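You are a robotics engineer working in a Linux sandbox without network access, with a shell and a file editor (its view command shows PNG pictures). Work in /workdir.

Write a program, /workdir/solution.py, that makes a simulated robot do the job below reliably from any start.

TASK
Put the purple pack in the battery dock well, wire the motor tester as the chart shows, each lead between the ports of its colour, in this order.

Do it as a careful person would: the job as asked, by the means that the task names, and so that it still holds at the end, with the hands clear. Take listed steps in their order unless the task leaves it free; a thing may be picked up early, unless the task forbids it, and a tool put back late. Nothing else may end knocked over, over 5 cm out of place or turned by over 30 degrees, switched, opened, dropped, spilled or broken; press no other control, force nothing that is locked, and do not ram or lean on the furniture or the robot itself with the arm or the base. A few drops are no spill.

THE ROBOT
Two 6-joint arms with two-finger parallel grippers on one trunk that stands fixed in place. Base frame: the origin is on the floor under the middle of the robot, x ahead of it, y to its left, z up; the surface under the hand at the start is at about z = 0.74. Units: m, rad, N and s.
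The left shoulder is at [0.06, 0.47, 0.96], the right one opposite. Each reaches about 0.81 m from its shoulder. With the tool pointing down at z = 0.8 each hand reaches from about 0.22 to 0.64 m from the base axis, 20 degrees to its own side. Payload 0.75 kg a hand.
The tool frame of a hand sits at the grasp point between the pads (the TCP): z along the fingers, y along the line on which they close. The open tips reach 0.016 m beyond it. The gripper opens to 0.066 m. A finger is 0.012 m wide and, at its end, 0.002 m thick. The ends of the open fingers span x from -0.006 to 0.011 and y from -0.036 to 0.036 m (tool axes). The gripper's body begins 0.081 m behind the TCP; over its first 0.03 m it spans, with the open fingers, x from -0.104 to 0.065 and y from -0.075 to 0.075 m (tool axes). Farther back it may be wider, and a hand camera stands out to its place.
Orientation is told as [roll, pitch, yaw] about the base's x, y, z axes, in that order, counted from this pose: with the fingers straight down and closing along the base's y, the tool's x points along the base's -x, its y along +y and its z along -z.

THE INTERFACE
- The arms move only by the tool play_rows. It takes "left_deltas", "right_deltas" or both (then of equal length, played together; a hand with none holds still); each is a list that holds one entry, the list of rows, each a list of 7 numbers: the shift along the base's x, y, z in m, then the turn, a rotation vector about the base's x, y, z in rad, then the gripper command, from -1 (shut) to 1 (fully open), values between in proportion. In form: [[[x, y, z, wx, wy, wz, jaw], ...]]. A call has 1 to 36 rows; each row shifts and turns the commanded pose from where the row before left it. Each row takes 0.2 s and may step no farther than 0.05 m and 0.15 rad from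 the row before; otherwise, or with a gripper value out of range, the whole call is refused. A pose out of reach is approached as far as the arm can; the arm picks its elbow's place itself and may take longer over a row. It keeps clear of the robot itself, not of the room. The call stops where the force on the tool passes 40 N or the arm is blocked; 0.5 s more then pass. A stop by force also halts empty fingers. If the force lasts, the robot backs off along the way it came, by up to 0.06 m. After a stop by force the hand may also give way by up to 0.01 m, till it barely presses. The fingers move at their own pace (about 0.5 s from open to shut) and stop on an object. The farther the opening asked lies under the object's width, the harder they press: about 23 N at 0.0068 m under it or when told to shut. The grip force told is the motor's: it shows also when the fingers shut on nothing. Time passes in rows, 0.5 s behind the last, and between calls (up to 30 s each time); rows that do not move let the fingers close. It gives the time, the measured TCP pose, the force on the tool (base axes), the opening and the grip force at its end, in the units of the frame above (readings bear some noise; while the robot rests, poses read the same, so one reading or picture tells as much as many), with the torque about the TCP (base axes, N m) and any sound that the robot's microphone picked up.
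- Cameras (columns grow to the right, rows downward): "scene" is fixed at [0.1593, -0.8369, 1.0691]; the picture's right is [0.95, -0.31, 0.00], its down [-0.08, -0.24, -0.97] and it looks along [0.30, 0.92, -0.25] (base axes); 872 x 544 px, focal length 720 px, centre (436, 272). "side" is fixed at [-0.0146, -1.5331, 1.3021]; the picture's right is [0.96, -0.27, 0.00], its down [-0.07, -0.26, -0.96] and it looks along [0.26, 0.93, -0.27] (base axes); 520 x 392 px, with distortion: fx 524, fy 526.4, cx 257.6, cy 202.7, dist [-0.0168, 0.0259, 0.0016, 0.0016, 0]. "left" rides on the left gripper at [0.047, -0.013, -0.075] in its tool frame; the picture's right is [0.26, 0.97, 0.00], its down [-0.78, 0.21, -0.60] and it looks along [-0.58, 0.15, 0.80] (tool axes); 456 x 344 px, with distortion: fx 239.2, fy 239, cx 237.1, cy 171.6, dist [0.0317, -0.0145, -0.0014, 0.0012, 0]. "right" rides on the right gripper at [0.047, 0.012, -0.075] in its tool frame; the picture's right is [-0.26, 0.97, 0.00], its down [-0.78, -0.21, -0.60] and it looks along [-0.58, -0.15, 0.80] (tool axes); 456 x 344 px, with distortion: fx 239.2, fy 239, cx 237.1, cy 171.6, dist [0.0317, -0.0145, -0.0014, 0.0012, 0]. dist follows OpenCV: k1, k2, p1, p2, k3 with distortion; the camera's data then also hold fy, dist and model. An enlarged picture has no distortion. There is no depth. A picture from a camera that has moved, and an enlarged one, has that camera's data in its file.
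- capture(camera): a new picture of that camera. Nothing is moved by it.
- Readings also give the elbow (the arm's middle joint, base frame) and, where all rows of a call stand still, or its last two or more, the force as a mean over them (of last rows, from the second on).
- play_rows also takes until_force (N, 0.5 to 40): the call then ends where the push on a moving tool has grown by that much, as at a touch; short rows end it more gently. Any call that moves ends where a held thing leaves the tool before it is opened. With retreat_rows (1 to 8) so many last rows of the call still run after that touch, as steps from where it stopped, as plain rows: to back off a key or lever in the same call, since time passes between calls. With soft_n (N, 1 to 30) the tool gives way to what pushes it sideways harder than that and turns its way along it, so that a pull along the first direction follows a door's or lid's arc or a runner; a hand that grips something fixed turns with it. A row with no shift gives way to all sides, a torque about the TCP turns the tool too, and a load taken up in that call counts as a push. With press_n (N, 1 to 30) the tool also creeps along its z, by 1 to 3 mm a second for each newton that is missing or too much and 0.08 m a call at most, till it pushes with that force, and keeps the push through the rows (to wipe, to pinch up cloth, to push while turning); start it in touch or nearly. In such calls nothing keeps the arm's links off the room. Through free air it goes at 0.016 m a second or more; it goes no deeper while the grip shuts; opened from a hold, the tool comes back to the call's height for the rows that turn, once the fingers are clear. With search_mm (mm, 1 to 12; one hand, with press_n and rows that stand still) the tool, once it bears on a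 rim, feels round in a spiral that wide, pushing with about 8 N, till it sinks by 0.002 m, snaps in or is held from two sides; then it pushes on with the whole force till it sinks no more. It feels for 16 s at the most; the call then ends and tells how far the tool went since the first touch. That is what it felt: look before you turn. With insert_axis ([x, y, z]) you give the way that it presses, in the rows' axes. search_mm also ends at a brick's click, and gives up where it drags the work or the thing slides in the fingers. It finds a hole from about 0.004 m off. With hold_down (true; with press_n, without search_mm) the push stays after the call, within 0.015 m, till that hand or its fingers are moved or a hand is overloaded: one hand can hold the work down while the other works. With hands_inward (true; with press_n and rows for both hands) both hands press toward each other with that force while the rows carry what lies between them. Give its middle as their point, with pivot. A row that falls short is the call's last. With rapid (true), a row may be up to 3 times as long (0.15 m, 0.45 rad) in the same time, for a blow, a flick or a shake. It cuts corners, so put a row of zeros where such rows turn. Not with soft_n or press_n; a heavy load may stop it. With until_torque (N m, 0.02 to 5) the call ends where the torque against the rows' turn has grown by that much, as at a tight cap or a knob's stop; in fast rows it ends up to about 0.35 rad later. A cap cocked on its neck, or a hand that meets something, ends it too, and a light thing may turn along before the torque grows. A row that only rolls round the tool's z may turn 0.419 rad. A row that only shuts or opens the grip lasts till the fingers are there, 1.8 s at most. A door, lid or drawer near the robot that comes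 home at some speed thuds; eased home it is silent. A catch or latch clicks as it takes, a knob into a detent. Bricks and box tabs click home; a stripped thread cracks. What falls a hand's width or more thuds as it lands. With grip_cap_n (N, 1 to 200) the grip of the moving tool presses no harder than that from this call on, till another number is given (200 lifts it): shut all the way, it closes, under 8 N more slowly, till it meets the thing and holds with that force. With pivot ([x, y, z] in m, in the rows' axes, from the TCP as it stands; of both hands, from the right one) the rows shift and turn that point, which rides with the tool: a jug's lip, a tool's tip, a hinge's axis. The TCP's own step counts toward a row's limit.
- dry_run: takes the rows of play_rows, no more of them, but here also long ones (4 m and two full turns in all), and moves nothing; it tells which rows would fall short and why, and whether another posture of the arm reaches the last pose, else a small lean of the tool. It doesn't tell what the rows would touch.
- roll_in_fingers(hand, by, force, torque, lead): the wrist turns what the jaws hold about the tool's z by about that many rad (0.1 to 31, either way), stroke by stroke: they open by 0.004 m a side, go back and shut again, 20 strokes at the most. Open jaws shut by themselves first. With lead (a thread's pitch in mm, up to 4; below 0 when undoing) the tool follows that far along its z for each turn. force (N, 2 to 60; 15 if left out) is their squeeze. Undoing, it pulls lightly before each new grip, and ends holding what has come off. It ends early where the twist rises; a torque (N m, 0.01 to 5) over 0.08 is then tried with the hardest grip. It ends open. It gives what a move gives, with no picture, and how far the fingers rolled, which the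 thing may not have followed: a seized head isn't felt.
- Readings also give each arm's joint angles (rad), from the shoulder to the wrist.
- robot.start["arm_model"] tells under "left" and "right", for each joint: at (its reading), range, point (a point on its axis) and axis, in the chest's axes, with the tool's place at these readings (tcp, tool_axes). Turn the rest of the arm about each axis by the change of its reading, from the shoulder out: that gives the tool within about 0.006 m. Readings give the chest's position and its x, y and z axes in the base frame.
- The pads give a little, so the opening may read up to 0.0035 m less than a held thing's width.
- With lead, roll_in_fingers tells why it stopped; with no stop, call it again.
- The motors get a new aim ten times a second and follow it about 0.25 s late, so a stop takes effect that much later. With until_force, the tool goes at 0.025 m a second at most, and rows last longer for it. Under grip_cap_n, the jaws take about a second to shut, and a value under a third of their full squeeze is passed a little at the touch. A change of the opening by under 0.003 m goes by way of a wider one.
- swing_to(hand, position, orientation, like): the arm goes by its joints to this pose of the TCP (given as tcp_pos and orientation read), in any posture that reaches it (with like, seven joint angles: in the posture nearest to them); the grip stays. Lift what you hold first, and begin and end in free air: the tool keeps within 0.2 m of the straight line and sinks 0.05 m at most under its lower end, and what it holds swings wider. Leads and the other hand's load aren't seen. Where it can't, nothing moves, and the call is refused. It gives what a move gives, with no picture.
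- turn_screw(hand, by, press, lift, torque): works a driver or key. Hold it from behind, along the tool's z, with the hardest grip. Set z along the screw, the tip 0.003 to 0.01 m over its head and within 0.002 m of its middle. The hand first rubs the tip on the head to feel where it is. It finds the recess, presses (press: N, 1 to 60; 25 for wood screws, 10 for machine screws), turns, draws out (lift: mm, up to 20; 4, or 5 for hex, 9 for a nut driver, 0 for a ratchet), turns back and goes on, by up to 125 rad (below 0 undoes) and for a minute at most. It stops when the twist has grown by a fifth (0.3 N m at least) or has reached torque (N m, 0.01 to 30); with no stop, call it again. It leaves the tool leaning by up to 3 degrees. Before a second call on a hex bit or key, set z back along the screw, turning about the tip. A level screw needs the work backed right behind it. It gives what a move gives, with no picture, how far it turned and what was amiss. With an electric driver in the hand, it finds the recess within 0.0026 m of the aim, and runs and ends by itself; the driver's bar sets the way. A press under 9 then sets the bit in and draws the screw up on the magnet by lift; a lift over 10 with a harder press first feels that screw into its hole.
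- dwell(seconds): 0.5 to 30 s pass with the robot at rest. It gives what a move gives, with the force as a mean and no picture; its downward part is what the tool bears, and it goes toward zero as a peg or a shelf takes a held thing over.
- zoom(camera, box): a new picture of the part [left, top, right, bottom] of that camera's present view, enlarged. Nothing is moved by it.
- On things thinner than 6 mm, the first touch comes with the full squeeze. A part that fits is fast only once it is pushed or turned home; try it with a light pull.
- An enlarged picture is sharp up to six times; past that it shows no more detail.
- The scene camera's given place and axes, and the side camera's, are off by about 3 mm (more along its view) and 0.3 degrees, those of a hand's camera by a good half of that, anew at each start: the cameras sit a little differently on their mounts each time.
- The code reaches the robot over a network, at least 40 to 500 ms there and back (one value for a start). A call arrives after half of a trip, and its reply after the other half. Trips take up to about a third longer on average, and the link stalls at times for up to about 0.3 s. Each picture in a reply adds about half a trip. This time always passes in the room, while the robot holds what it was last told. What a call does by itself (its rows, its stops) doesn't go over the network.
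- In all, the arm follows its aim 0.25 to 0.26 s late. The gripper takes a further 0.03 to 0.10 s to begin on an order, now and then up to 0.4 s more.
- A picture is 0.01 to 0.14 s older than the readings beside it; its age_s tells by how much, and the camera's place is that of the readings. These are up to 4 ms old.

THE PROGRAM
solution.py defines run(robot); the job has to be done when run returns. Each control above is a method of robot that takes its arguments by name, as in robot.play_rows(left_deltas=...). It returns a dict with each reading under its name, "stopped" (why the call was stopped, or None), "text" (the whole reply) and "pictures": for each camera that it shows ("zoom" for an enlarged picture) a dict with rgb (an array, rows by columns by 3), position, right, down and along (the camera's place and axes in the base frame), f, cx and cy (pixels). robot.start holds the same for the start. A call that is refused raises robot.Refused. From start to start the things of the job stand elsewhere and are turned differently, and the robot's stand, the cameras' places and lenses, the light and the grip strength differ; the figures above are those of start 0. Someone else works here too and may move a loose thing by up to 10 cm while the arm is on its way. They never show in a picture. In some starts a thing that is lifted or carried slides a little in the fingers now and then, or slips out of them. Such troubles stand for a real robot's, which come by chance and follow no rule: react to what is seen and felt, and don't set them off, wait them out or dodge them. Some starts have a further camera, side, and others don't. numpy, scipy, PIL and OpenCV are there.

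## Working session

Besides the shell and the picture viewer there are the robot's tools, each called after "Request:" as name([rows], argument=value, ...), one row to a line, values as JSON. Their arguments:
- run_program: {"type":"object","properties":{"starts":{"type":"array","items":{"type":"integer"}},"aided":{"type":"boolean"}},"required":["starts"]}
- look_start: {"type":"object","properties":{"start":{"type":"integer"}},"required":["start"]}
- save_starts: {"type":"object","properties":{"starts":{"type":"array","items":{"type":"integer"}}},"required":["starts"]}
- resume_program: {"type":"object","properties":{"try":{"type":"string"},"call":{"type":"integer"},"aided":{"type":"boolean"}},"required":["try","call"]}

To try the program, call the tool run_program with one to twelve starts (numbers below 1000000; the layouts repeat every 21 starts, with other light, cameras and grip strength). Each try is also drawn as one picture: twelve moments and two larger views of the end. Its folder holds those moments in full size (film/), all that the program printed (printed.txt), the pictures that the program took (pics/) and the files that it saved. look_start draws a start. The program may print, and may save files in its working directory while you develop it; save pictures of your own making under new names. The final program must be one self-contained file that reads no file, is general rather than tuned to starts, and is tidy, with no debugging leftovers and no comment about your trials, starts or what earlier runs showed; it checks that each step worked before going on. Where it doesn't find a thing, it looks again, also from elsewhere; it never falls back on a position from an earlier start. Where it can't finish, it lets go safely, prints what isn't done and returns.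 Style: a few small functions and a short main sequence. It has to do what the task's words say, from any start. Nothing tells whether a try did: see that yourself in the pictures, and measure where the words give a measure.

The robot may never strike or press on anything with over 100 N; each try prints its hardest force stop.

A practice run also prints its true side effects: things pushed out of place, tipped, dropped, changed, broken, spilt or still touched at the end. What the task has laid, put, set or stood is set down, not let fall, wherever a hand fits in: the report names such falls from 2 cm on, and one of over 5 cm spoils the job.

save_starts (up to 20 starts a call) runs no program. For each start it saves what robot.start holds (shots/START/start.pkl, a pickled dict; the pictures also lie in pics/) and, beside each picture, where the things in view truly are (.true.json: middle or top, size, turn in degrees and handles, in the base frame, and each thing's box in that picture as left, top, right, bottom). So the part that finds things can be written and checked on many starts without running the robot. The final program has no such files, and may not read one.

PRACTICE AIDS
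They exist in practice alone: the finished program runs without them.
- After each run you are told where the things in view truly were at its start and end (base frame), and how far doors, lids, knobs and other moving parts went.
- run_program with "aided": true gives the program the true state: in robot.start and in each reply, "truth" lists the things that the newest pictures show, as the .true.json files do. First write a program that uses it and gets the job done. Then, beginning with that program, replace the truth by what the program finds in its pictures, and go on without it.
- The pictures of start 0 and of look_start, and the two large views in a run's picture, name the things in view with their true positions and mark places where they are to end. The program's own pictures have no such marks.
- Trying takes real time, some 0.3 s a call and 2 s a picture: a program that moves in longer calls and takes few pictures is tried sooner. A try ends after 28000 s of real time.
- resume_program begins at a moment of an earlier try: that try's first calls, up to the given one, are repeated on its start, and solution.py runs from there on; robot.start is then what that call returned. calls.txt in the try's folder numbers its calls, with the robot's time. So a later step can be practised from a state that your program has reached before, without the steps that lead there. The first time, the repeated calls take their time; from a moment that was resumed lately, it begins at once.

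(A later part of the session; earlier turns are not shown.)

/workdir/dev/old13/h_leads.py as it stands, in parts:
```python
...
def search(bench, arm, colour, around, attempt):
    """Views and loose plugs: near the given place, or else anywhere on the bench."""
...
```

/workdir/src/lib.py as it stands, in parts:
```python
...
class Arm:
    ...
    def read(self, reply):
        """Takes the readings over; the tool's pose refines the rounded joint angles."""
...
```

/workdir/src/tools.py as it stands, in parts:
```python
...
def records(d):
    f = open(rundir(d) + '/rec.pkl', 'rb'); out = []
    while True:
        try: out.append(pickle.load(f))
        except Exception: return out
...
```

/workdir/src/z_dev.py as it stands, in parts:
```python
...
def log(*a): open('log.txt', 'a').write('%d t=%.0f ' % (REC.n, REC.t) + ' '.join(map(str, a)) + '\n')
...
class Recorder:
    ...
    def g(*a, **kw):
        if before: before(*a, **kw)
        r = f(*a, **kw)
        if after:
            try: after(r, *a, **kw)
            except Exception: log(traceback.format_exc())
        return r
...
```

```bash
cd /workdir/src; sh sm.sh 030; cat /workdir/runs/030*/printed.txt | grep "Not done"
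```

```text
-- 030_start49
PACK@15 PACK@42  || white t@80 lp s39 d1  | white m@134 lp s54 d1  || orange m@184 l s63 d1  | orange t@220 lp s50 d1  || yellow m@275 lp s57 d1  | yellow t@328 lp pop s49 d3  || blue m@400 == INSPECT !whi.19 .47 .42 .59 !yel.37 .46 .35 !yel.39 == BARE yellow motor **no plug within reach@438** || yellow m@438 **no plug in sight@468** | yellow m@468 l **the plug's outline is unclear@503** | yellow m@503 l **no pose to grasp from@541** | yellow m@541 l **the plug is not where it was@577** | yellow m@577 l **the fingers have not shut on the plug alone@620** | yellow m@624 l s46 d1  || blue m@693 lp s56 d1  | blue t@747 lp s55 d1  || red t@798 rp s63 d2  | red p@857 rpp s59 d1  || black t@924 lp s55 d1 s54 d1  | black p@1006 lp s53 d1  == INSPECT !whi.22 .41 .44 .58 .49 .63 .41 !blu.15 .32 .35 .56 .55 .40 .45 t=1766
-- 030_start53
PACK@15  || white t@54 l **the plug cannot be made out in the fingers@67**-lay | white t@72 lpp **no pose to plug in from@118**-lay | white t@124 l s56 d1  | white m@164 lp s45 d2  || orange m@223 l s55 d1  | orange t@262 lp s64 d1  || yellow m@314 lpp s49 d1  | yellow t@390 lp s59 d1  || blue m@442 l s55 d1  | blue t@482 lp s59 d1  || red t@538 r **no pose to grasp from@543** | red t@543 r **no pose to grasp from@551** | red t@551 l-lay rp s55 d1  | red p@639 r s54 d1  || black t@675 r s54 d1  | black p@721 rp s58 d1  == INSPECT !whi.19 .27 .38 .61 .34 .62 .40 !blu.00 .29 .39 .36 .64 .37 .40 t=1256
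-- 030_start55
PACK@15  || white t@56 r-lay lp s55 d1  | white m@128 lpp s55 d1  || orange m@196 l s54 d1 stoppedstopped in row 4 (left hand)the force on the tool pas **stopped in row 4 (left hand): the force on the tool passed its limit at 40 N (the readings are from after the stop); the commanded pose is now the measured one@238**-lay stoppedstopped in row 7 (left hand)the held thing left the t **stopped in row 7 (left hand): the held thing left the tool; the commanded pose is now the measured one@242** | orange m@244 lp **the plug cannot be made out in the fingers@282**-lay | orange m@287 l s45 d1  | orange t@330 l **something keeps the fingers from the plug@344** | orange t@344 l **something keeps the fingers from the plug@358** | orange t@358 l **something keeps the fingers from the plug@372** | orange t@372 == PULL **something keeps the fingers from the plug@380** | orange t@380 l s49 d1  || yellow m@418 l **something keeps the fingers from the plug@430** | yellow m@430 l **something keeps the fingers from the plug@444** | yellow m@444 l **the plug is not where it was@453** | yellow m@453 r-lay lp s53 d1 s41 d1  | yellow t@559 lp s54 d1  || blue m@611 lp s60 d1  | blue t@667 lp s53 d1  || red t@720 rp s55 d1  | red p@772 r s49 d1  || black t@809 rp s55 d1  | black p@862 rp s53 d1  == INSPECT !whi.24 .33 .55 .56 .40 .58 .40 !blu.15 .41 .35 .39 .53 .27 .43 t=1379
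-- 030_start56
PACK@15  || white t@64 l s55 d1  | white m@99 lpp **no pose to plug in from@175**-lay | white m@180 lp s49 d1  || orange m@232 l s56 d1  | orange t@271 lp s47 d1  || yellow m@325 l s58 d1  | yellow t@363 lp s44 d1  || blue m@418 lp s59 d1  | blue t@470 lp s51 d1  || red t@523 l s55 d1  | red p@558 lp s50 d1  || black t@612 l **no pose to grasp from@616** | black t@616 r-lay l **the plug's outline is unclear@643** | black t@643 lp s49 d1  | black p@696 lp s56 d1  == INSPECT !whi.22 .33 .48 .55 .46 .63 .41 !blu.08 .29 .29 .56 .67 .31 !bla.24 .37 t=1136
-- 030_start57
PACK@15 PACK@39  || white t@77 lp s54 d1  | white m@129 lp s52 d1  || orange m@181 l **the plug cannot be made out in the fingers@195** stoppedstopped in row 1 (left hand)the held thing left the t **stopped in row 1 (left hand): the held thing left the tool; the commanded pose is now the measured one@197** | orange m@199 lp s55 d1  | orange t@255 l **something keeps the fingers from the plug@269** | orange t@269 lp s56 d1  || yellow m@321 lp s56 d1  | yellow t@374 l **something keeps the fingers from the plug@387** | yellow t@387 lp s46 d1  || blue m@442 lp s59 d1  | blue t@495 lp s51 d1  || red t@547 rp s61 d1  | red p@598 rp s59 d1  || black t@650 rp s47 d1  | black p@704 rp s56 d1  == INSPECT !whi.19 .36 .57 .61 .38 .55 .44 !blu.11 .32 .42 .36 .47 .29 .34 t=1142
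-- 030_start58
PACK@15  || white t@53 lp s49 d1  | white m@107 r-lay lp s49 d2  || orange m@188 l s57 d1  | orange t@224 lp s58 d2  || yellow m@286 r-lay lp s62 d1  | yellow t@360 lp s54 d1  || blue m@412 l s59 d1  | blue t@452 lp s62 d1  || red t@507 rp s55 d1  | red p@556 r **no pose to grasp from@564** | red p@564 r **no pose to grasp from@606** | red p@606 r **no pose to grasp from@620** | red p@620 == PULL pop s47 d1  | red p@649 rp s58 d1  || black t@702 r s55 d1  | black p@738 rp s56 d1  == INSPECT !whi.20 .42 .46 .57 .36 .57 .54 !blu.00 .39 .41 .57 .51 .36 .31 t=1187
-- 030_start59
PACK@15  || white t@53 lp s53 d2  | white m@112 l **no pose to grasp from@120** | white m@120 r-lay lp s53 d1  || orange m@194 lp s51 d1  | orange t@248 l **the plug's outline is unclear@256** | orange t@256 l **the plug is not where it was@294** | orange t@294 l **the plug's outline is unclear@332** | orange t@332 == PULL pop s42 d1  | orange t@366 l **no pose to grasp from@378** | orange t@378 l **the plug is not where it was@414** | orange t@414 l **the plug is not where it was@450** | orange t@450 == PULL stoppedstopped in row 4 (left hand)the force on the tool pas **stopped in row 4 (left hand): the force on the tool passed its limit at 40 N (the readings are from after the stop); the commanded pose is now the measured one@461**-lay stoppedstopped in row 8 (left hand)the held thing left the t **stopped in row 8 (left hand): the held thing left the tool; the commanded pose is now the measured one@465** | orange m@467 l **the fingers have not shut on the plug alone@478** | orange m@482 l **the plug is not where it was@512** | orange m@512 l **no pose to grasp from@518** | orange m@518 l **the plug's outline is unclear@550** | orange m@550 l **the plug is not where it was@584** | orange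 m@584 r **the plug's outline is unclear@617** t=1192
-- 030_start60
PACK@15 PACK@56  || white t@117 lp s47 d1  | white m@171 lp s55 d1  || orange m@221 l s52 d1  | orange t@258 lp s54 d1  || yellow m@316 lp s51 d1 s48 d1  | yellow t@399 lp s52 d1  || blue m@450 lp s56 d1  | blue t@502 lp s55 d1  || red t@554 l-lay rp s59 d1  | red p@626 rp s53 d1  || black t@677 lp s55 d1  | black p@730 lp s55 d1  == INSPECT !whi.22 .34 .45 .55 .39 .63 .39 !blu.10 .33 .29 .27 .38 .31 !bla.21 !bla.45 .26 t=1266
-- 030_start61
PACK@15  || white t@52 lp s56 d1  | white m@106 lp s57 d1  || orange m@158 l s54 d1  | orange t@198 lp s51 d1  || yellow m@253 lp s49 d1  | yellow t@308 lp s50 d1  || blue m@364 l s54 d1  | blue t@404 lp s51 d1  || red t@453 rp s63 d1  | red p@502 rp s55 d1  || black t@557 r s53 d1  | black p@589 rp s59 d1  == INSPECT !whi.21 .43 .43 .56 .32 .59 .41 !blu.03 .37 .37 .46 .49 .29 .44 t=1044
-- 030_start62
PACK@15 PACK@41 PACK@69 PACK@93  **the pack does not come to lie in the dock@129** || white t@154 lp s54 d1  | white m@204 lp s50 d1  || orange m@252 lp s55 d1  | orange t@307 lp s55 d1  || yellow m@358 lp s58 d1 s51 d1  | yellow t@442 lp s53 d1  || blue m@495 lp s53 d1  | blue t@547 lp s56 d1  || red t@601 rp s57 d1  | red p@659 r s53 d1  || black t@695 rp s51 d1  | black p@748 rp s56 d1  == INSPECT !whi.23 .44 !ora.46 .56 .40 .58 .47 !blu.03 !whi.26 !ora.38 .43 !whi.20 !ora.55 .49 !ora.29 .35 .33 .41 .31 .33 t=1244
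Not done: the orange lead is not in the motor.
Not done: the orange lead is not in the tester.
Not done: the yellow lead is not in the motor.
Not done: the yellow lead is not in the tester.
Not done: the blue lead is not in the motor.
Not done: the blue lead is not in the tester.
Not done: the red lead is not in the tester.
Not done: the red lead is not in the pack.
Not done: the black lead is not in the tester.
Not done: the black lead is not in the pack.
```

```bash
cd /workdir/runs/030_start62; awk '$1>=15 && $1<=135' log.txt | grep -v "nudge\|shift" | cut -c1-150 | head -120
```

```text
15 t=26     look right pic 6 35 corr [0.0 -0.3 -0.0] at [26.0 -116.5 153.4] 20/5/0 gap 66.1
15 t=26   pack 59 [49.3 -107.3 0.3] [  -1.    -0.2 -134.1] err [-0.6 0.8 0.8] yaw 226.0 tilt 0
15 t=26 == PACK
15 t=26  plan_pack 0.7 180/0/0 [0.0 0.0 4.0]
17 t=29     look right pic 7 40 corr [-0.2 -0.1 -0.1] at [47.6 -108.5 87.9] 46/-1/0 gap 66.1
17 t=29   pack 61 [49.8 -107.4 -0.4] [  -0.9    0.  -134.1] err [-0.0 0.7 0.1] yaw 226.0 tilt 0
19 t=31     look right pic 8 30 corr [0.1 -0.2 -0.1] at [48.8 -108.6 44.3] 46/-1/0 gap 66.1
19 t=31   pack 64 [49.8 -107.0 -0.4] [   0.1    0.8 -134.1] err [-0.1 0.9 0.1] yaw 226.0 tilt 0
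23 t=37    grip 0 gap 46.3 [50.5 -107.3 20.0]
26 t=47     look right pic 9 57 corr [0.4 0.0 -0.6] at [0.4 -3.3 42.2] 180/0/0 gap 46.3
26 t=47   pack 46 [0.5 -4.1 21.5] [-0.3 -0.6 -0.2] err [-0.6 1.0 -1.0] yaw 0.0 tilt 1
32 t=54       push 0.5 to [0.0 0.0 9.6] off [-0.1 1.0 1.0] F [1.9, 2.3, -1.0] gap 46.3
33 t=55       push 0.5 to [0.0 0.0 5.6] off [0.4 0.7 1.0] F [2.4, 2.2, -1.6] gap 46.3
34 t=56       push 1.0 to [0.0 0.0 3.0] off [0.5 0.4 1.7] F [1.7, 1.9, -1.1] gap 46.3
35 t=57       push 2.0 to [0.0 0.0 2.0] off [0.1 0.2 1.9] F [0.7, 1.6, 3.3] gap 46.3
36 t=58       push 0.0 to [-0.1 0.4 24.7] off [0.7 0.0 -0.8] F [5.8, 5.4, 0.4] gap 46.3
37 t=59    grip 66 gap 65.6 [-0.5 -1.1 24.1]
39 t=61     look right pic 10 116 corr [-0.0 -0.1 -0.1] at [-1.3 -1.4 72.9] -180/0/-1 gap 65.6
39 t=61   pack 67 [-0.5 -1.0 3.1] [-0.2  3.4  0.1] err [-0.7 0.0 -0.4] yaw 0.0 tilt 0
41 t=67     look right pic 11 109 corr [0.1 -0.0 0.1] at [-23.3 -9.9 156.6] 20/5/0 gap 65.6
41 t=67   pack 46 [3.1 -1.0 3.1] [ 0.1 -3.2  0.1] err [1.4 0.0 -0.4] yaw 0.0 tilt 0
41 t=67 == PACK
41 t=67  plan_pack 0.8 0/0/0 [0.0 0.0 4.0]
43 t=70     look right pic 12 83 corr [0.1 -0.0 -0.3] at [2.7 -1.7 92.1] 0/3/0 gap 65.6
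43 t=70   pack 66 [2.5 -1.1 3.3] [ 0.2 -3.   0.2] err [0.8 -0.1 -0.2] yaw 0.0 tilt 0
45 t=72     look right pic 13 54 corr [0.0 -0.1 0.2] at [2.7 -0.8 49.3] 0/3/0 gap 65.6
45 t=72   pack 64 [2.2 -0.9 3.0] [ 0.4 -1.8  0.3] err [0.8 -0.0 -0.5] yaw 0.0 tilt 0
52 t=81    grip 0 gap 46.4 [1.0 -0.5 24.1]
54 t=82     look right pic 14 29 corr [-0.0 -0.1 -0.0] at [-2.8 -1.9 36.3] 0/-1/-1 gap 46.4
54 t=82   pack 54 [-2.9 -2.4 15.2] [-0.1  0.9  0.3] err [0.3 0.6 -1.3] yaw 0.0 tilt 2
60 t=88       push 0.5 to [0.0 0.0 18.1] off [-2.7 -2.1 -3.5] F [-3.3, -1.7, -2.5] gap 46.4
61 t=89       push 0.5 to [0.0 0.0 9.6] off [-0.1 -0.3 0.3] F [1.9, 2.5, -2.7] gap 46.4
62 t=90       push 1.0 to [0.0 0.0 4.9] off [-0.4 -0.0 -0.8] F [2.5, 1.5, -3.4] gap 46.4
63 t=91       push 2.0 to [0.0 0.0 2.0] off [0.2 0.3 1.9] F [-0.7, -1.1, -1.5] gap 46.4
64 t=92       push 0.0 to [-0.4 0.4 25.0] off [0.2 -0.2 -0.9] F [1.4, 2.1, -0.3] gap 46.4
65 t=93    grip 66 gap 65.7 [-0.1 -0.4 23.7]
67 t=95     look right pic 15 80 corr [0.0 -0.1 -0.1] at [0.4 -0.4 74.5] 0/1/0 gap 65.7
67 t=95   pack 62 [0.7 -0.5 3.2] [ 0.7 -1.6 -0.1] err [0.3 0.4 -0.3] yaw 0.0 tilt 0
69 t=98     look right pic 16 109 corr [-0.0 0.2 0.2] at [-22.9 -9.0 156.6] 20/5/0 gap 65.7
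69 t=98   pack 49 [2.2 -0.5 3.9] [ 0.6 -4.7 -0.3] err [1.2 0.3 0.4] yaw 0.0 tilt 0
69 t=98 == PACK
69 t=98  plan_pack 0.5 0/0/0 [0.0 0.0 4.0]
71 t=101     look right pic 17 81 corr [0.0 -0.0 -0.2] at [1.9 -1.5 89.9] 0/5/1 gap 65.7
71 t=101   pack 69 [1.3 -0.6 3.4] [ 0.4 -3.3 -0.2] err [0.6 0.3 -0.1] yaw 0.0 tilt 0
73 t=103     look right pic 18 56 corr [0.1 -0.1 0.0] at [0.9 -1.0 50.8] 0/3/1 gap 65.7
73 t=103   pack 64 [0.8 -0.6 3.0] [ 0.4 -1.8 -0.2] err [0.4 0.3 -0.5] yaw 0.0 tilt 0
76 t=108    grip 0 gap 46.7 [1.2 -0.2 22.3]
78 t=109     look right pic 19 30 corr [-0.0 -0.2 -0.1] at [-1.3 -1.2 40.1] 0/0/0 gap 46.7
78 t=109   pack 52 [-2.4 -1.6 20.8] [-0.4  1.3  0.1] err [0.9 0.5 -0.8] yaw 0.0 tilt 3
84 t=116       push 0.5 to [0.0 0.0 14.3] off [-1.0 1.6 0.7] F [2.2, 2.9, -1.4] gap 46.7
85 t=116       push 0.5 to [0.0 0.0 10.0] off [-0.7 1.0 0.2] F [3.0, 2.8, -1.5] gap 46.7
86 t=118       push 1.0 to [0.0 0.0 5.2] off [-0.2 0.6 1.2] F [2.1, 2.1, -1.5] gap 46.7
87 t=118       push 2.0 to [0.0 0.0 2.0] off [0.1 0.5 1.6] F [1.1, 0.7, -1.0] gap 46.7
88 t=119       push 0.0 to [0.4 0.5 23.0] off [0.2 -0.5 -0.4] F [2.4, 1.8, -2.7] gap 46.7
89 t=120    grip 66 gap 65.6 [1.2 -0.6 22.6]
91 t=122     look right pic 20 79 corr [-0.1 0.2 0.0] at [2.4 1.7 77.5] 0/2/1 gap 65.6
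91 t=122   pack 65 [0.7 -0.3 3.3] [ 0.6 -1.9 -0.1] err [0.3 0.6 -0.2] yaw 0.0 tilt 0
93 t=125     look right pic 21 112 corr [0.1 0.1 0.3] at [-23.8 -10.1 157.1] 20/5/0 gap 65.6
93 t=125   pack 49 [1.7 -0.4 4.3] [ 0.3 -4.4 -0.5] err [0.8 0.6 0.8] yaw 0.0 tilt 0
93 t=125 == PACK
93 t=125  plan_pack 0.4 0/0/0 [0.0 0.0 4.0]
95 t=128     look right pic 22 83 corr [-0.1 0.1 -0.1] at [1.2 -0.5 90.0] 0/5/0 gap 65.6
95 t=128   pack 69 [1.2 -0.4 3.5] [ 0.2 -3.2 -0.1] err [0.5 0.6 -0.0] yaw 0.0 tilt 0
97 t=130     look right pic 23 54 corr [0.1 -0.2 -0.1] at [-0.5 -0.2 47.0] 0/3/0 gap 65.6
97 t=130   pack 61 [0.7 -0.2 3.0] [ 0.2 -1.4 -0.2] err [0.4 0.8 -0.5] yaw 0.0 tilt 0
103 t=138    grip 0 gap 46.4 [0.5 -0.4 25.1]
105 t=139     look right pic 24 34 corr [-0.2 0.0 0.0] at [-2.5 -0.1 39.3] 0/0/0 gap 46.4
105 t=139   pack 52 [-2.6 -0.5 17.2] [0.2 0.1 0.3] err [0.4 0.5 -1.3] yaw 0.0 tilt 1
111 t=146       push 0.5 to [0.0 0.0 13.1] off [1.2 1.6 3.8] F [3.6, 3.0, -1.4] gap 46.4
112 t=147       push 0.5 to [0.0 0.0 11.9] off [0.0 0.7 1.7] F [3.9, 4.6, -2.7] gap 46.4
113 t=148       push 1.0 to [0.0 0.0 8.6] off [0.6 1.2 3.8] F [2.7, 2.0, -1.6] gap 46.4
114 t=149       push 2.0 to [0.0 0.0 7.4] off [0.4 0.9 2.7] F [3.7, 3.4, -3.3] gap 46.4
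116 t=151     look right pic 25 33 corr [0.0 0.0 -0.1] at [-0.7 -0.3 42.9] 0/0/-1 gap 46.4
116 t=151   pack 54 [-1.1 -0.8 21.1] [-0.1  0.1  0.4] err [0.9 0.2 -1.4] yaw 0.0 tilt 1
122 t=157       push 0.5 to [0.0 0.0 16.0] off [-1.9 -0.8 -2.2] F [2.7, 3.6, -1.7] gap 46.4
123 t=158       push 0.5 to [0.0 0.0 8.8] off [-0.8 -0.8 -2.0] F [5.7, 4.9, -1.9] gap 46.4
124 t=159       push 1.0 to [0.0 0.0 3.0] off [-0.7 -0.8 0.1] F [5.5, 5.5, 1.9] gap 46.4
125 t=160       push 2.0 to [0.0 0.0 2.0] off [-0.7 -0.9 1.0] F [6.0, 3.9, 5.4] gap 46.4
126 t=161       push 0.0 to [-0.7 -0.7 24.9] off [-0.1 0.1 0.1] F [-1.6, -0.3, -1.1] gap 46.4
127 t=162    grip 66 gap 65.2 [-1.8 -1.5 22.8]
129 t=163     look right pic 26 78 corr [-0.0 0.1 0.0] at [-0.9 -0.8 74.4] 0/1/0 gap 65.2
129 t=163 ** SETBACK the pack does not come to lie in the dock
131 t=166     look right pic 27 167 corr [-0.1 0.1 0.1] at [-76.2 34.9 226.3] 13/7/0 gap 65.2
133 t=170     look right pic 28 89 corr [0.3 -0.7 0.2] at [-104.4 50.1 71.1] 4/48/-1 gap 65.2
135 t=176     look right pic 29 260 corr [-0.1 0.1 0.2] at [-140.2 48.3 211.5] 83/-3/0 gap 65.2
```

```bash
cd /workdir/src; cat > t_track.py <<'E'
"""t_track.py run colour: true plug poses over time"""
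from tools import *
R=records(sys.argv[1]); last=None; lo,hi=(int(sys.argv[3]),int(sys.argv[4])) if len(sys.argv)>3 else (0,9999)
for r in R:
    if r['truth'] and lo<=r['n']<=hi:
        s=' | '.join('%s y%d t%d'%(np.round((np.array(t['centre'])-r['origin'])*1e3).astype(int),t['yaw'],t['tilt']) for t in r['truth'] if t['name']==sys.argv[2]+' plug')
        if s!=last and s: print(r['n'],'pic',r['pic'],s); last=s
E
python3 t_track.py 030_62 orange 280 830 | head -50; awk '$1>=290 && $1<=308' /workdir/runs/030_start62/log.txt | cut -c1-150
```

```text
280 pic 65 [-105  119   58] y90 t49 | [-92  29   6] y179 t90
281 pic 65 [-176  305  224] y170 t54 | [-150  372   89] y-78 t17
282 pic 65 [-97 324 109] y140 t34 | [-105  346   19] y-120 t39
283 pic 65 [-24 282 101] y90 t1 | [-77 297  23] y180 t35
284 pic 66 [-24 281 101] y90 t1 | [-77 296  23] y180 t35
285 pic 66 [ 17 279  79] y90 t1 | [-79 293  33] y-176 t73
288 pic 68 [ 15 283  69] y90 t0 | [-80 292  31] y-163 t64
289 pic 69 [ 15 283  69] y90 t0 | [-80 292  31] y-162 t64
290 pic 69 [ 16 278  64] y90 t1 | [-80 292  31] y-166 t67
291 pic 69 [ 16 279  61] y90 t1 | [-80 292  31] y-165 t68
292 pic 69 [ 16 281  60] y90 t0 | [-80 292  32] y-159 t69
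293 pic 69 [ 17 282  60] y90 t0 | [-80 292  32] y-151 t70
294 pic 69 [ 17 282  56] y90 t1 | [-80 292  32] y-148 t71
295 pic 69 [ 17 282  56] y90 t1 | [-80 292  32] y-150 t72
296 pic 69 [ 16 283  53] y91 t2 | [-81 292  32] y-151 t73
297 pic 69 [ 16 282  51] y90 t2 | [-81 292  33] y-147 t74
298 pic 69 [ 16 282  50] y90 t1 | [-81 292  33] y-144 t74
299 pic 69 [ 16 283  49] y90 t2 | [-81 291  33] y-141 t74
300 pic 69 [ 16 283  48] y91 t2 | [-81 291  33] y-137 t73
301 pic 69 [ 16 283  47] y91 t2 | [-81 291  32] y-131 t73
302 pic 69 [ 16 283  46] y91 t2 | [-81 291  32] y-132 t73
303 pic 69 [ 16 283  45] y92 t3 | [-81 291  32] y-133 t73
306 pic 69 [ 16 282  45] y90 t1 | [-80 291  32] y-127 t72
319 pic 73 [ 16 282  46] y105 t1 | [-80 290  33] y-132 t72
320 pic 73 [ 15 282  46] y126 t2 | [-78 294  66] y-133 t72
321 pic 74 [ 16 281  46] y127 t2 | [-79 294  66] y-133 t72
322 pic 74 [ 16 282  46] y127 t1 | [-82 295  51] y-131 t75
323 pic 75 [ 16 282  46] y127 t1 | [-82 294  51] y-131 t75
324 pic 75 [ 16 282  46] y127 t1 | [-84 295  45] y-129 t75
325 pic 75 [ 16 282  46] y127 t1 | [-83 295  46] y-129 t75
326 pic 75 [ 16 282  46] y127 t1 | [-81 293  48] y-130 t75
327 pic 75 [ 16 282  46] y127 t1 | [-81 293  43] y-130 t75
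328 pic 75 [ 16 282  46] y127 t1 | [-80 292  41] y-131 t75
329 pic 75 [ 16 282  46] y127 t1 | [-80 293  37] y-131 t75
330 pic 75 [ 16 282  46] y127 t1 | [-80 292  34] y-131 t75
331 pic 75 [ 16 282  46] y127 t1 | [-80 292  31] y-156 t66
332 pic 75 [ 16 282  46] y127 t1 | [-81 292  27] y-178 t57
333 pic 75 [ 16 282  46] y127 t1 | [-81 291  24] y180 t50
334 pic 75 [ 16 282  46] y127 t1 | [-81 292  23] y180 t49
335 pic 75 [ 16 282  47] y139 t1 | [-103  294   60] y-180 t49
337 pic 76 [ 16 282  47] y139 t1 | [-26 211 102] y180 t1
339 pic 77 [ 16 282  47] y139 t1 | [ 13 209  81] y179 t0
340 pic 78 [ 16 282  47] y139 t1 | [ 14 209  81] y179 t0
342 pic 79 [ 16 282  47] y139 t1 | [ 14 210  69] y180 t0
343 pic 80 [ 16 282  47] y139 t1 | [ 15 210  69] y-180 t0
344 pic 80 [ 16 282  47] y139 t1 | [ 18 209  65] y-180 t1
345 pic 80 [ 16 282  47] y139 t1 | [ 17 211  61] y-180 t1
347 pic 80 [ 16 282  47] y139 t1 | [ 17 211  59] y-180 t1
348 pic 80 [ 16 282  47] y139 t1 | [ 16 212  55] y-179 t1
349 pic 80 [ 16 282  47] y139 t1 | [ 16 212  53] y-179 t1
291 t=449       shift to [16.4 280.2 39.0] off [-0.9 -0.6 -1.4]
292 t=450       shift to [16.1 281.4 37.0] off [-0.7 -0.3 -0.6]
293 t=451       shift to [16.0 282.0 35.5] off [0.6 0.5 1.0]
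294 t=452       shift to [16.0 282.0 31.0] off [0.6 0.8 1.9]
295 t=452       push 1.5 to [16.6 282.8 29.5] off [0.2 -0.3 3.2] F [-3.3, 0.9, 7.7] gap 9.7
296 t=453       push 4.0 to [16.7 282.6 29.5] off [-1.2 -0.1 -0.1] F [2.8, -1.7, 5.0] gap 9.7
296 t=453   IN HOLE [-0.4 0.4 -4.6]
297 t=454       push 2.0 to [16.0 282.0 26.9] off [-0.0 0.2 0.1] F [-0.1, 0.2, 3.1] gap 9.7
298 t=455       push 2.0 to [16.0 282.0 24.5] off [-0.2 0.0 1.8] F [-0.9, 1.4, 5.7] gap 9.7
299 t=456       push 4.5 to [16.0 282.0 23.7] off [-0.1 0.5 1.8] F [1.1, 1.1, 7.1] gap 9.7
300 t=457       push 7.0 to [16.0 282.0 23.0] off [0.1 0.4 1.6] F [3.2, -0.7, 9.4] gap 9.7
301 t=458       push 9.5 to [16.0 282.0 22.1] off [-0.3 0.6 1.4] F [4.0, -0.8, 10.9] gap 9.7
302 t=459       push 9.5 to [16.0 282.0 21.0] off [-0.3 0.7 1.8] F [6.6, -1.7, 11.5] gap 9.7
303 t=460    ! {'heard': 'snap'}
303 t=460       push 12.0 to [16.0 282.0 20.3] off [-1.1 0.6 1.1] F [6.4, -1.3, 13.9] gap 9.7
304 t=461       push 12.0 to [16.0 282.0 20.4] off [-1.1 0.6 1.0] F [6.7, -2.0, 12.5] gap 9.7
305 t=462       push 0.0 to [15.9 283.4 50.0] off [-0.1 -0.5 -0.2] F [1.5, -0.4, 1.5] gap 9.7
305 t=462   HOME [-1.2 0.1 1.1]
306 t=463    grip 19 gap 19.0 [15.8 281.9 49.8]
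307 t=465 == PLUG orange tester cpu 77
```

```bash
cd /workdir/src; cat > t_seat.py <<'E'
from tools import *
import re, collections
Z=collections.defaultdict(list); ev=[]
for d in sorted(glob.glob('/workdir/runs/02[45]*')+glob.glob('/workdir/runs/030*')):
    R=[r for r in records(d) if r['truth']]; L=open(d+'/log.txt').read().split('\n'); col=None
    T={}
    for r in R: T[r['n']]=r
    for i,l in enumerate(L):
        m=re.search(r'== PLUG (\w+) (\w+)',l)
        if m: col=m[1]
        m=re.search(r'seated (\w+) (\w+) (\w+) \[(\S+) (\S+) (\S+)\].* s(-?\d\S+)',l)
        if m: Z[m[2],m[3]].append((float(m[6]),float(m[7])))
        if 'HOME' in l and col in('orange','yellow','blue') and 'grip' in L[i+1]:
            n=int(L[i+1].split()[0]); xy=np.array(re.search(r'\[(.*)\]',L[i+1])[1].split()[:2],float)
            zs=[]
            for k in sorted(T):
                if k>=n:
                    for t in T[k]['truth']:
                        if t['name']==col+' plug':
                            p=(np.array(t['centre'])-T[k]['origin'])*1e3
                            if np.linalg.norm(p[:2]-xy)<8 and p[2]<52:
                                z=int(round(p[2]))
                                if not zs or zs[-1][0]!=z: zs.append((z,k))
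            force=re.search(r'push (\S+)',L[i-2])[1]
            ev.append((tuple(z for z,k in zs),d[-11:],col,n,force,[k for z,k in zs]))
print(collections.Counter(e[0] for e in ev))
for e in ev:
    if max(e[0],default=0)>45: print(e)
for k,v in Z.items():
    v=np.array(v); g=v[:,1]>.26; print(k,len(v),g.sum(),'z',v[g,0].mean().round(1),v[g,0].std().round(2),np.sort(v[g,0])[-4:])
E
python3 t_seat.py
```

```text
Counter({(44,): 104, (45,): 7, (44, 43): 1, (47, 49, 48, 50, 49, 48, 46, 45): 1, (44, 45): 1, (44, 51, 50, 49, 48, 45, 44, 45, 46, 47, 49, 48, 49): 1, (44, 45, 46, 47, 49, 48, 49): 1, (45, 46, 47): 1})
((47, 49, 48, 50, 49, 48, 46, 45), '030_start49', 'yellow', 327, '9.5', [327, 345, 621, 684, 685, 686, 688, 689])
((44, 51, 50, 49, 48, 45, 44, 45, 46, 47, 49, 48, 49), '030_start59', 'orange', 247, '7.0', [247, 357, 358, 359, 361, 362, 363, 457, 460, 463, 464, 479, 551])
((44, 45, 46, 47, 49, 48, 49), '030_start59', 'orange', 365, '9.5', [365, 457, 460, 463, 464, 479, 551])
((45, 46, 47), '030_start62', 'orange', 306, '12.0', [306, 319, 335])
('white', 'tester') 41 18 z 1.2 0.59 [1.8 2.2 2.2 2.3]
('white', 'motor') 22 18 z 1.1 0.87 [1.6 1.8 2.1 2.1]
('orange', 'motor') 23 23 z 0.8 1.27 [2.8 2.9 3.  4.4]
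('orange', 'tester') 19 19 z 0.5 0.39 [0.6 1.  1.3 1.5]
('yellow', 'motor') 20 20 z 0.7 1.47 [0.9 1.2 4.3 5.6]
('yellow', 'tester') 19 19 z 0.3 0.29 [0.5 0.6 0.7 0.7]
('blue', 'motor') 18 18 z 0.1 0.42 [0.5 0.5 0.6 1.3]
('blue', 'tester') 33 17 z -0.7 0.26 [-0.4 -0.4 -0.4 -0.1]
('red', 'tester') 18 18 z 0.0 0.42 [0.5 0.6 0.7 0.8]
('red', 'pack') 18 18 z -0.6 0.48 [-0.2 -0.   0.1  0.3]
('black', 'tester') 18 18 z -0.2 0.46 [0.5 0.5 0.6 0.7]
('black', 'pack') 23 18 z -1.1 0.95 [-0.5 -0.3  0.1  0.4]
```

```bash
cd /workdir/runs/030_start62; awk '$1>=307 && $1<=336' log.txt | cut -c1-150; cd /workdir/src; python3 see.py 030_62 70-77 4 1
```

```text
307 t=465 == PLUG orange tester cpu 77
309 t=471     look left pic 70 248 corr [0.2 0.2 -0.1] at [-103.6 343.8 151.7] -75/0/0 gap 66.0
311 t=476     look left pic 71 187 corr [0.1 0.1 0.1] at [-112.2 327.4 130.1] 10/0/0 gap 66.0
311 t=476   found [-76.7 291.8 33.7] az-179 dip11 s0.58 err [6.7 -1.8 0.3] 132d | [-14.5 291.0 42.1] az-6 dip1 s0.26 err [-30.5 9.0 -7.4] 90d | [-34.0
311 t=476   grasp plan left 1.2 [-76.8 291.8 34.9] 1/1/0 slant 80
311 t=476   grasp plan right 3.3 [-77.5 291.1 34.3] -21/33/49 slant 120
311 t=476   grasp plan left 0.1 [-14.5 291.0 42.1] 174/-43/0 slant 46
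311 t=476   grasp plan right inf False
311 t=476  chosen left [-76.7 291.8 33.7]
311 t=476   grasp plan left 1.2 [-76.8 291.8 34.9] 1/1/0 slant 80
313 t=478     look left pic 72 108 corr [-0.2 -0.1 -0.1] at [-79.5 292.6 88.0] 2/1/0 gap 21.6
313 t=478   found [-74.3 291.1 35.4] az2 dip-13 s0.44 err [9.1 -2.5 2.0] 49d
313 t=478   fit [-76.3 291.3 34.0] az-177 dip17 s0.69 err [7.1 -2.2 0.6] 127d
313 t=478   grasp plan left 1.3 [-76.4 291.3 35.2] 3/7/0 slant 80
315 t=484     look left pic 73 32 corr [0.0 -0.0 0.2] at [-76.9 290.8 55.9] 3/7/-1 gap 21.6
315 t=484   found [-76.6 290.8 28.6] az-174 dip41 s0.61 err [6.8 -2.8 -4.8] 109d
315 t=484   fit [-76.2 291.5 33.9] az-177 dip18 s0.61 err [7.2 -2.1 0.5] 126d
315 t=484   grasp plan left 1.3 [-76.4 291.5 35.1] 3/8/-1 slant 80
317 t=490       nudge to [-76.9 291.5 39.1] off [0.7 0.7 0.2]
318 t=491       push 0.0 to [-76.4 291.5 35.1] off [-0.7 -0.4 -0.7] F [-1.7, 2.0, 1.5] gap 21.6
319 t=492    grip 0 gap 10.6 [-76.7 290.8 34.3]
321 t=494     look left pic 74 24 corr [0.1 0.1 0.1] at [-75.1 294.5 67.0] 3/8/-1 gap 10.6
321 t=494   held [2.8 -0.1 11.2] slant 78 yaw 0.2 s0.47 tip err [-37.8 14.1 -1.8] true slant -57
321 t=494   plan_pivot 0.0 [-75.4 295.0 29.0] 0/5/0
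323 t=496     look left pic 75 53 corr [-0.1 0.1 -0.1] at [-78.9 295.1 52.5] 0/5/0 gap 10.6
324 t=497       nudge to [-63.0 295.0 34.0] off [-1.2 0.6 -1.9]
325 t=498       nudge to [-63.0 295.0 34.0] off [-0.5 0.6 -1.0]
326 t=500    grip 0 gap 10.9 [-77.9 293.7 49.3]
327 t=501       push 0.0 to [-63.0 295.0 34.0] off [1.0 -1.4 0.6] F [-2.6, 1.2, 1.5] gap 10.9
328 t=502       push 0.0 to [-63.0 295.0 34.0] off [1.0 -2.1 1.6] F [-0.7, -0.4, 2.0] gap 10.9
329 t=503       push 0.2 to [-63.0 295.0 34.0] off [0.4 -2.0 0.8] F [-1.1, -0.3, 1.7] gap 10.9
330 t=504       push 0.9 to [-63.0 295.0 34.0] off [0.1 -2.3 1.1] F [-1.8, 0.7, 2.3] gap 10.9
331 t=505       push 1.7 to [-63.0 295.0 34.0] off [-0.4 -2.6 1.8] F [-1.1, 1.5, 3.2] gap 10.9
332 t=506       push 2.4 to [-63.0 295.0 34.0] off [-1.9 -2.9 1.2] F [-2.5, 1.6, 3.9] gap 10.9
333 t=507       push 2.5 to [-63.0 295.0 34.0] off [-2.2 -3.2 0.9] F [-2.7, 1.9, 4.1] gap 10.8
334 t=508    grip 0 gap 10.0 [-77.6 292.4 24.4]
336 t=510     look left pic 76 32 corr [0.1 -0.1 0.1] at [-98.9 294.4 62.1] 0/5/0 gap 10.0
336 t=510   held [4.0 0.1 9.4] slant 54 yaw -0.2 s0.52 tip err [-17.6 18.1 0.3] true slant 5
```

View /workdir/v/a.png

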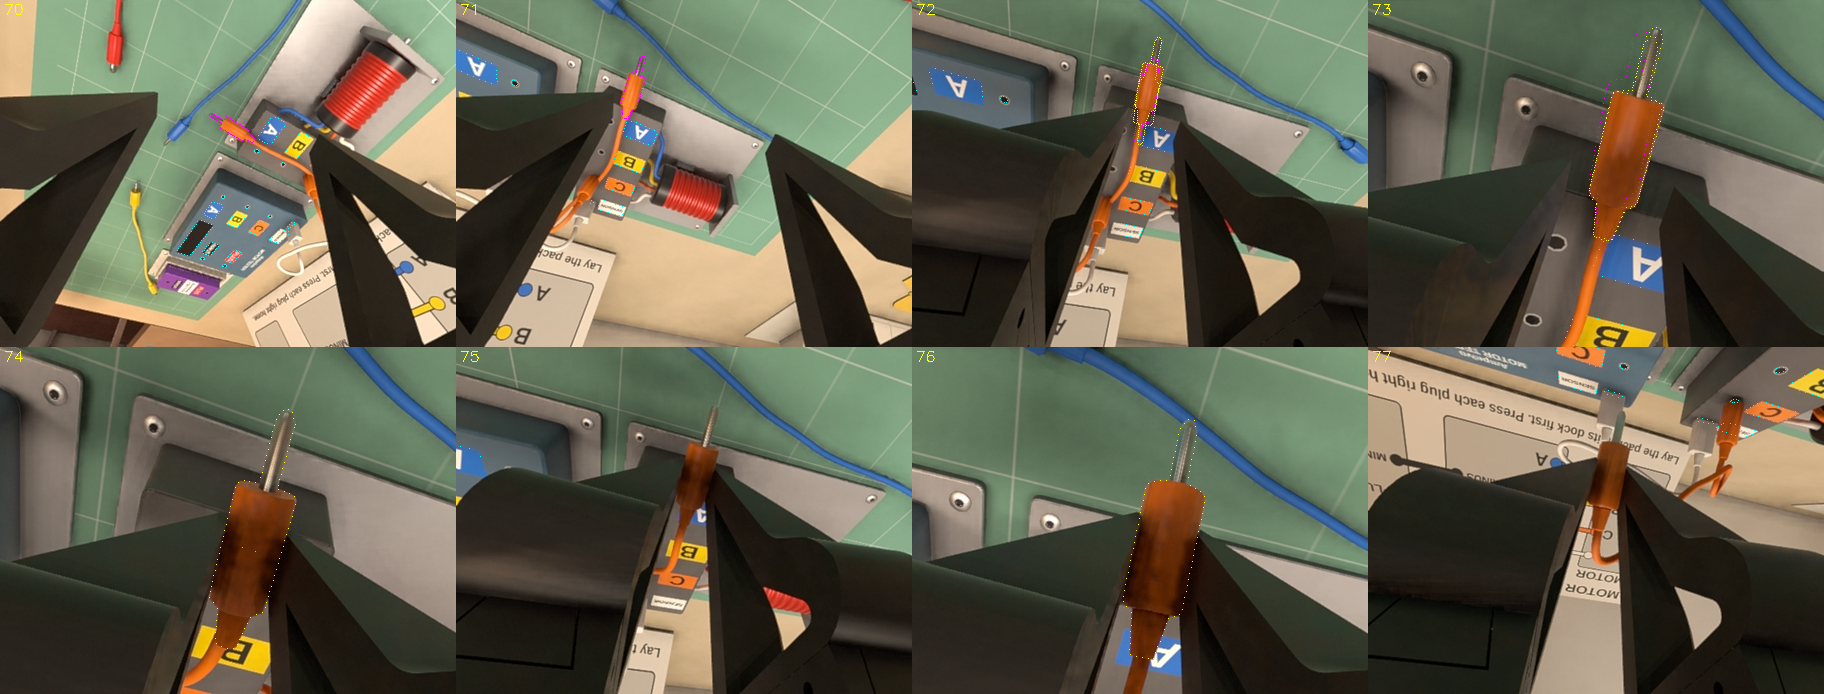

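```bash
cd /workdir/src; awk '$1>=308 && $1<=330' ../runs/030_start49/log.txt | grep -v "found\|grasp plan" | cut -c1-130;  python3 t_track.py 030_49 yellow 308 400 | cut -c1-90 | head -32; echo; awk '$1>=218 && $1<=244' ../runs/030_start55/log.txt | grep -v "found\|grasp plan" | cut -c1-130; python3 t_track.py 030_55 orange 218 244 | cut -c1-90
```

```text
308 t=479     look left pic 71 30 corr [0.0 0.0 0.0] at [-12.7 280.1 80.9] 0/54/-1 gap 9.8
308 t=479   held [4.4 0.4 8.4] slant 56 yaw 0.2 s0.57 tip err [-0.4 0.3 -0.1] true slant 55
310 t=482     look left pic 72 34 corr [0.1 0.0 0.2] at [-12.9 282.7 72.8] 1/56/-1 gap 9.8
310 t=482   held [5.7 0.4 8.3] slant 57 yaw 0.1 s0.57 tip err [-0.2 -0.1 -0.3] true slant 56
312 t=485       shift to [-15.4 280.3 39.0] off [1.1 0.0 -0.2]
313 t=486       shift to [-15.8 281.5 37.0] off [-0.4 0.2 -0.9]
314 t=487       shift to [-16.0 282.0 35.5] off [-0.3 -0.3 0.4]
315 t=488       shift to [-16.0 282.0 31.0] off [-0.8 0.0 0.5]
316 t=489       push 1.5 to [-16.8 282.0 29.5] off [-0.4 0.0 1.1] F [1.9, -0.1, 2.8] gap 9.8
316 t=489   IN HOLE [-1.2 0.0 -3.4]
317 t=490       push 2.0 to [-16.0 282.0 28.1] off [-1.1 -0.0 -0.5] F [-1.8, 0.8, 3.6] gap 9.8
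318 t=490       push 2.0 to [-16.0 282.0 25.1] off [-0.9 -0.2 0.5] F [-1.2, 1.3, 7.1] gap 9.8
319 t=491       push 2.0 to [-16.0 282.0 23.0] off [-0.7 -0.1 1.5] F [-3.9, 1.4, 6.7] gap 9.8
320 t=492       push 4.5 to [-16.0 282.0 22.0] off [-0.8 -0.0 1.3] F [-0.5, 1.3, 9.3] gap 9.8
321 t=493       push 4.5 to [-16.0 282.0 20.9] off [-0.8 -0.0 2.2] F [-3.0, 1.4, 10.8] gap 9.8
322 t=494       push 7.0 to [-16.0 282.0 20.6] off [-1.0 -0.1 1.7] F [0.3, 0.2, 11.5] gap 9.8
323 t=495       push 9.5 to [-16.0 282.0 19.7] off [-1.0 -0.2 0.9] F [3.8, -0.7, 11.5] gap 9.8
324 t=496    ! {'heard': 'snap'}
324 t=496       push 9.5 to [-16.0 282.0 18.1] off [-0.8 -0.3 2.7] F [-2.8, 1.3, 16.1] gap 9.8
325 t=497       push 9.5 to [-16.0 282.0 19.8] off [-0.8 -0.3 1.0] F [-1.5, 1.1, 16.5] gap 9.8
326 t=498       push 0.0 to [-13.7 282.2 49.4] off [0.1 -0.3 0.7] F [-7.1, 1.3, 8.4] gap 9.8
326 t=498   HOME [-0.6 -0.4 1.5]
327 t=500    grip 19 gap 18.6 [-13.3 281.5 51.2]
328 t=501 == PLUG yellow tester cpu 103
330 t=508     look left pic 73 336 corr [-0.1 0.1 -0.1] at [-130.1 351.4 152.1] -75/0/0 gap 66.2
308 pic 71 [-15 280  77] y90 t1 | [-100  337   12] y-156 t63
309 pic 71 [-15 283  68] y91 t0 | [-100  337   12] y-158 t62
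310 pic 72 [-16 283  68] y91 t0 | [-100  337   12] y-159 t62
311 pic 72 [-13 279  66] y90 t1 | [-100  337   12] y-159 t62
312 pic 72 [-14 281  63] y91 t1 | [-101  337   12] y-160 t62
313 pic 72 [-16 282  60] y91 t1 | [-101  337   12] y-160 t62
315 pic 72 [-16 282  56] y90 t1 | [-101  336   12] y-161 t61
316 pic 72 [-17 282  55] y90 t1 | [-101  336   12] y-162 t61
317 pic 72 [-16 282  52] y90 t1 | [-101  336   12] y-163 t60
318 pic 72 [-16 282  50] y90 t1 | [-102  335   12] y-162 t61
319 pic 72 [-16 282  49] y90 t1 | [-102  335   12] y-161 t61
320 pic 72 [-16 282  48] y91 t1 | [-102  335   12] y-159 t61
322 pic 72 [-16 282  46] y91 t2 | [-102  335   12] y-158 t61
323 pic 72 [-16 283  45] y91 t2 | [-102  335   12] y-158 t61
324 pic 72 [-16 282  45] y91 t1 | [-102  335   12] y-156 t61
326 pic 72 [-16 282  46] y91 t1 | [-102  335   12] y-156 t61
327 pic 72 [-16 282  47] y91 t0 | [-102  335   12] y-156 t61
342 pic 76 [-16 282  47] y91 t0 | [-102  334   12] y-155 t61
343 pic 76 [-16 282  47] y91 t1 | [-102  332   48] y-155 t61
345 pic 77 [-14 286  49] y91 t5 | [-83 201  48] y-114 t64
346 pic 78 [-14 286  49] y91 t5 | [-83 201  47] y-114 t64
347 pic 78 [-14 286  49] y91 t5 | [-80 199  46] y-114 t64
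348 pic 78 [-14 286  49] y91 t5 | [-81 201  45] y-114 t64
350 pic 78 [-14 286  49] y91 t5 | [-81 200  42] y-114 t64
351 pic 78 [-14 286  49] y91 t5 | [-79 199  39] y-114 t63
352 pic 78 [-14 286  49] y91 t5 | [-79 198  36] y-114 t64
353 pic 78 [-14 286  49] y91 t5 | [-78 198  33] y-114 t64
354 pic 78 [-14 286  49] y91 t5 | [-78 198  33] y-115 t62
355 pic 78 [-14 286  49] y91 t5 | [-77 198  29] y-124 t48
356 pic 78 [-14 286  49] y91 t5 | [-78 198  23] y-127 t42
358 pic 78 [-14 286  49] y91 t5 | [-99 200  62] y-126 t43
360 pic 79 [-14 286  49] y90 t5 | [-56 209 103] y-135 t2

219 t=352       shift to [16.3 280.2 39.0] off [-1.5 1.1 -3.8]
220 t=353       shift to [16.1 281.4 37.0] off [-0.6 0.4 -2.1]
221 t=354       shift to [16.0 282.0 35.5] off [-0.4 -0.1 -0.8]
222 t=355       shift to [16.0 282.0 31.0] off [-0.2 1.2 3.3]
223 t=355       push 1.5 to [15.8 283.2 29.5] off [0.1 -0.8 2.2] F [0.9, -1.3, 3.6] gap 9.9
224 t=356       push 4.0 to [15.9 282.4 29.5] off [0.1 0.2 1.0] F [2.8, -1.1, 5.4] gap 9.9
224 t=356   IN HOLE [-0.0 0.6 -3.5]
225 t=357       push 2.0 to [16.0 282.0 28.0] off [0.2 0.4 1.7] F [0.0, -0.1, 4.3] gap 9.9
226 t=358       push 4.5 to [16.0 282.0 27.2] off [-0.0 0.5 2.0] F [4.7, -0.7, 4.8] gap 9.9
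227 t=359       push 7.0 to [16.0 282.0 26.7] off [-1.3 0.5 0.2] F [6.6, -2.6, 3.9] gap 9.9
228 t=360       push 7.0 to [16.0 282.0 24.5] off [-1.6 0.5 1.5] F [6.4, -2.1, 6.1] gap 9.9
229 t=360       push 7.0 to [16.0 282.0 23.4] off [-1.5 0.4 2.0] F [5.9, -2.0, 6.9] gap 9.9
230 t=361       push 9.5 to [16.0 282.0 23.0] off [-1.5 0.7 1.9] F [6.9, -2.7, 9.8] gap 9.9
231 t=362       push 12.0 to [16.0 282.0 22.3] off [-2.2 0.6 1.7] F [9.3, -3.8, 13.9] gap 9.9
232 t=363       push 14.5 to [16.0 282.0 21.5] off [-3.4 0.4 1.4] F [9.2, -3.2, 16.9] gap 9.9
233 t=363       push 14.5 to [16.0 282.0 20.4] off [-3.9 0.4 2.0] F [8.3, 0.3, 16.1] gap 9.9
234 t=364       push 17.0 to [16.0 282.0 19.9] off [-4.1 0.1 2.0] F [8.3, -1.4, 20.4] gap 9.9
235 t=365       push 17.0 to [16.0 282.0 21.0] off [-4.4 0.2 0.6] F [7.9, -2.9, 21.1] gap 9.9
236 t=366       push 0.0 to [9.6 284.5 49.0] off [-0.2 -0.5 -0.1] F [6.3, -4.8, -2.2] gap 9.9
236 t=366   HOME [-4.6 -0.2 1.4]
237 t=368    ! {'stopped': 'stopped in row 4 (left hand): the force on the tool passed its limit at 40 N (the readings are from af
238 t=368 ** SETBACK stopped in row 4 (left hand): the force on the tool passed its limit at 40 N (the readings are from after the
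240 t=370   plan_release 0.0 [-135.6 132.3 15.4] 90/-36/0
241 t=373    ! {'stopped': 'stopped in row 7 (left hand): the held thing left the tool; the commanded pose is now the measured one
242 t=374 ** SETBACK stopped in row 7 (left hand): the held thing left the tool; the commanded pose is now the measured one
243 t=374    grip 18 gap 17.9 [-25.8 253.9 61.7]
244 t=376 == PLUG orange motor cpu 92
218 pic 53 [-83 360   9] y-26 t76 | [ 18 278  63] y91 t0
219 pic 53 [-83 360   9] y-26 t76 | [ 15 281  59] y91 t0
220 pic 53 [-83 360   9] y-26 t76 | [ 16 282  59] y91 t1
222 pic 53 [-83 360   9] y-26 t76 | [ 16 283  58] y91 t0
223 pic 53 [-83 360   9] y-26 t76 | [ 16 282  56] y91 t1
224 pic 53 [-83 360   9] y-26 t76 | [ 16 283  54] y92 t2
225 pic 53 [-83 360   9] y-26 t76 | [ 16 282  53] y91 t1
226 pic 53 [-83 360   9] y-26 t76 | [ 16 282  53] y92 t1
227 pic 53 [-83 360   9] y-26 t76 | [ 15 283  51] y91 t2
228 pic 53 [-83 360   9] y-26 t76 | [ 15 283  50] y91 t3
229 pic 53 [-83 360   9] y-26 t76 | [ 15 283  49] y91 t3
230 pic 53 [-83 360   9] y-26 t76 | [ 15 283  49] y92 t3
231 pic 53 [-83 360   9] y-26 t76 | [ 15 283  48] y92 t4
232 pic 53 [-83 360   9] y-26 t76 | [ 14 283  47] y92 t6
233 pic 53 [-83 360   9] y-26 t76 | [ 14 283  46] y92 t6
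234 pic 53 [-83 360   9] y-26 t76 | [ 14 283  46] y93 t7
236 pic 53 [-83 360   9] y-26 t76 | [ 14 283  45] y93 t7
237 pic 53 [-83 360   9] y-26 t76 | [ 13 283  46] y92 t9
238 pic 53 [-83 360   9] y-26 t76 | [ 14 283  46] y92 t8
239 pic 53 [-83 360   9] y-26 t76 | [ 13 283  46] y91 t10
240 pic 53 [-83 360   9] y-26 t76 | [ 13 283  46] y91 t9
241 pic 53 [-83 360   9] y-26 t76 | [ 16 282  47] y89 t1
```

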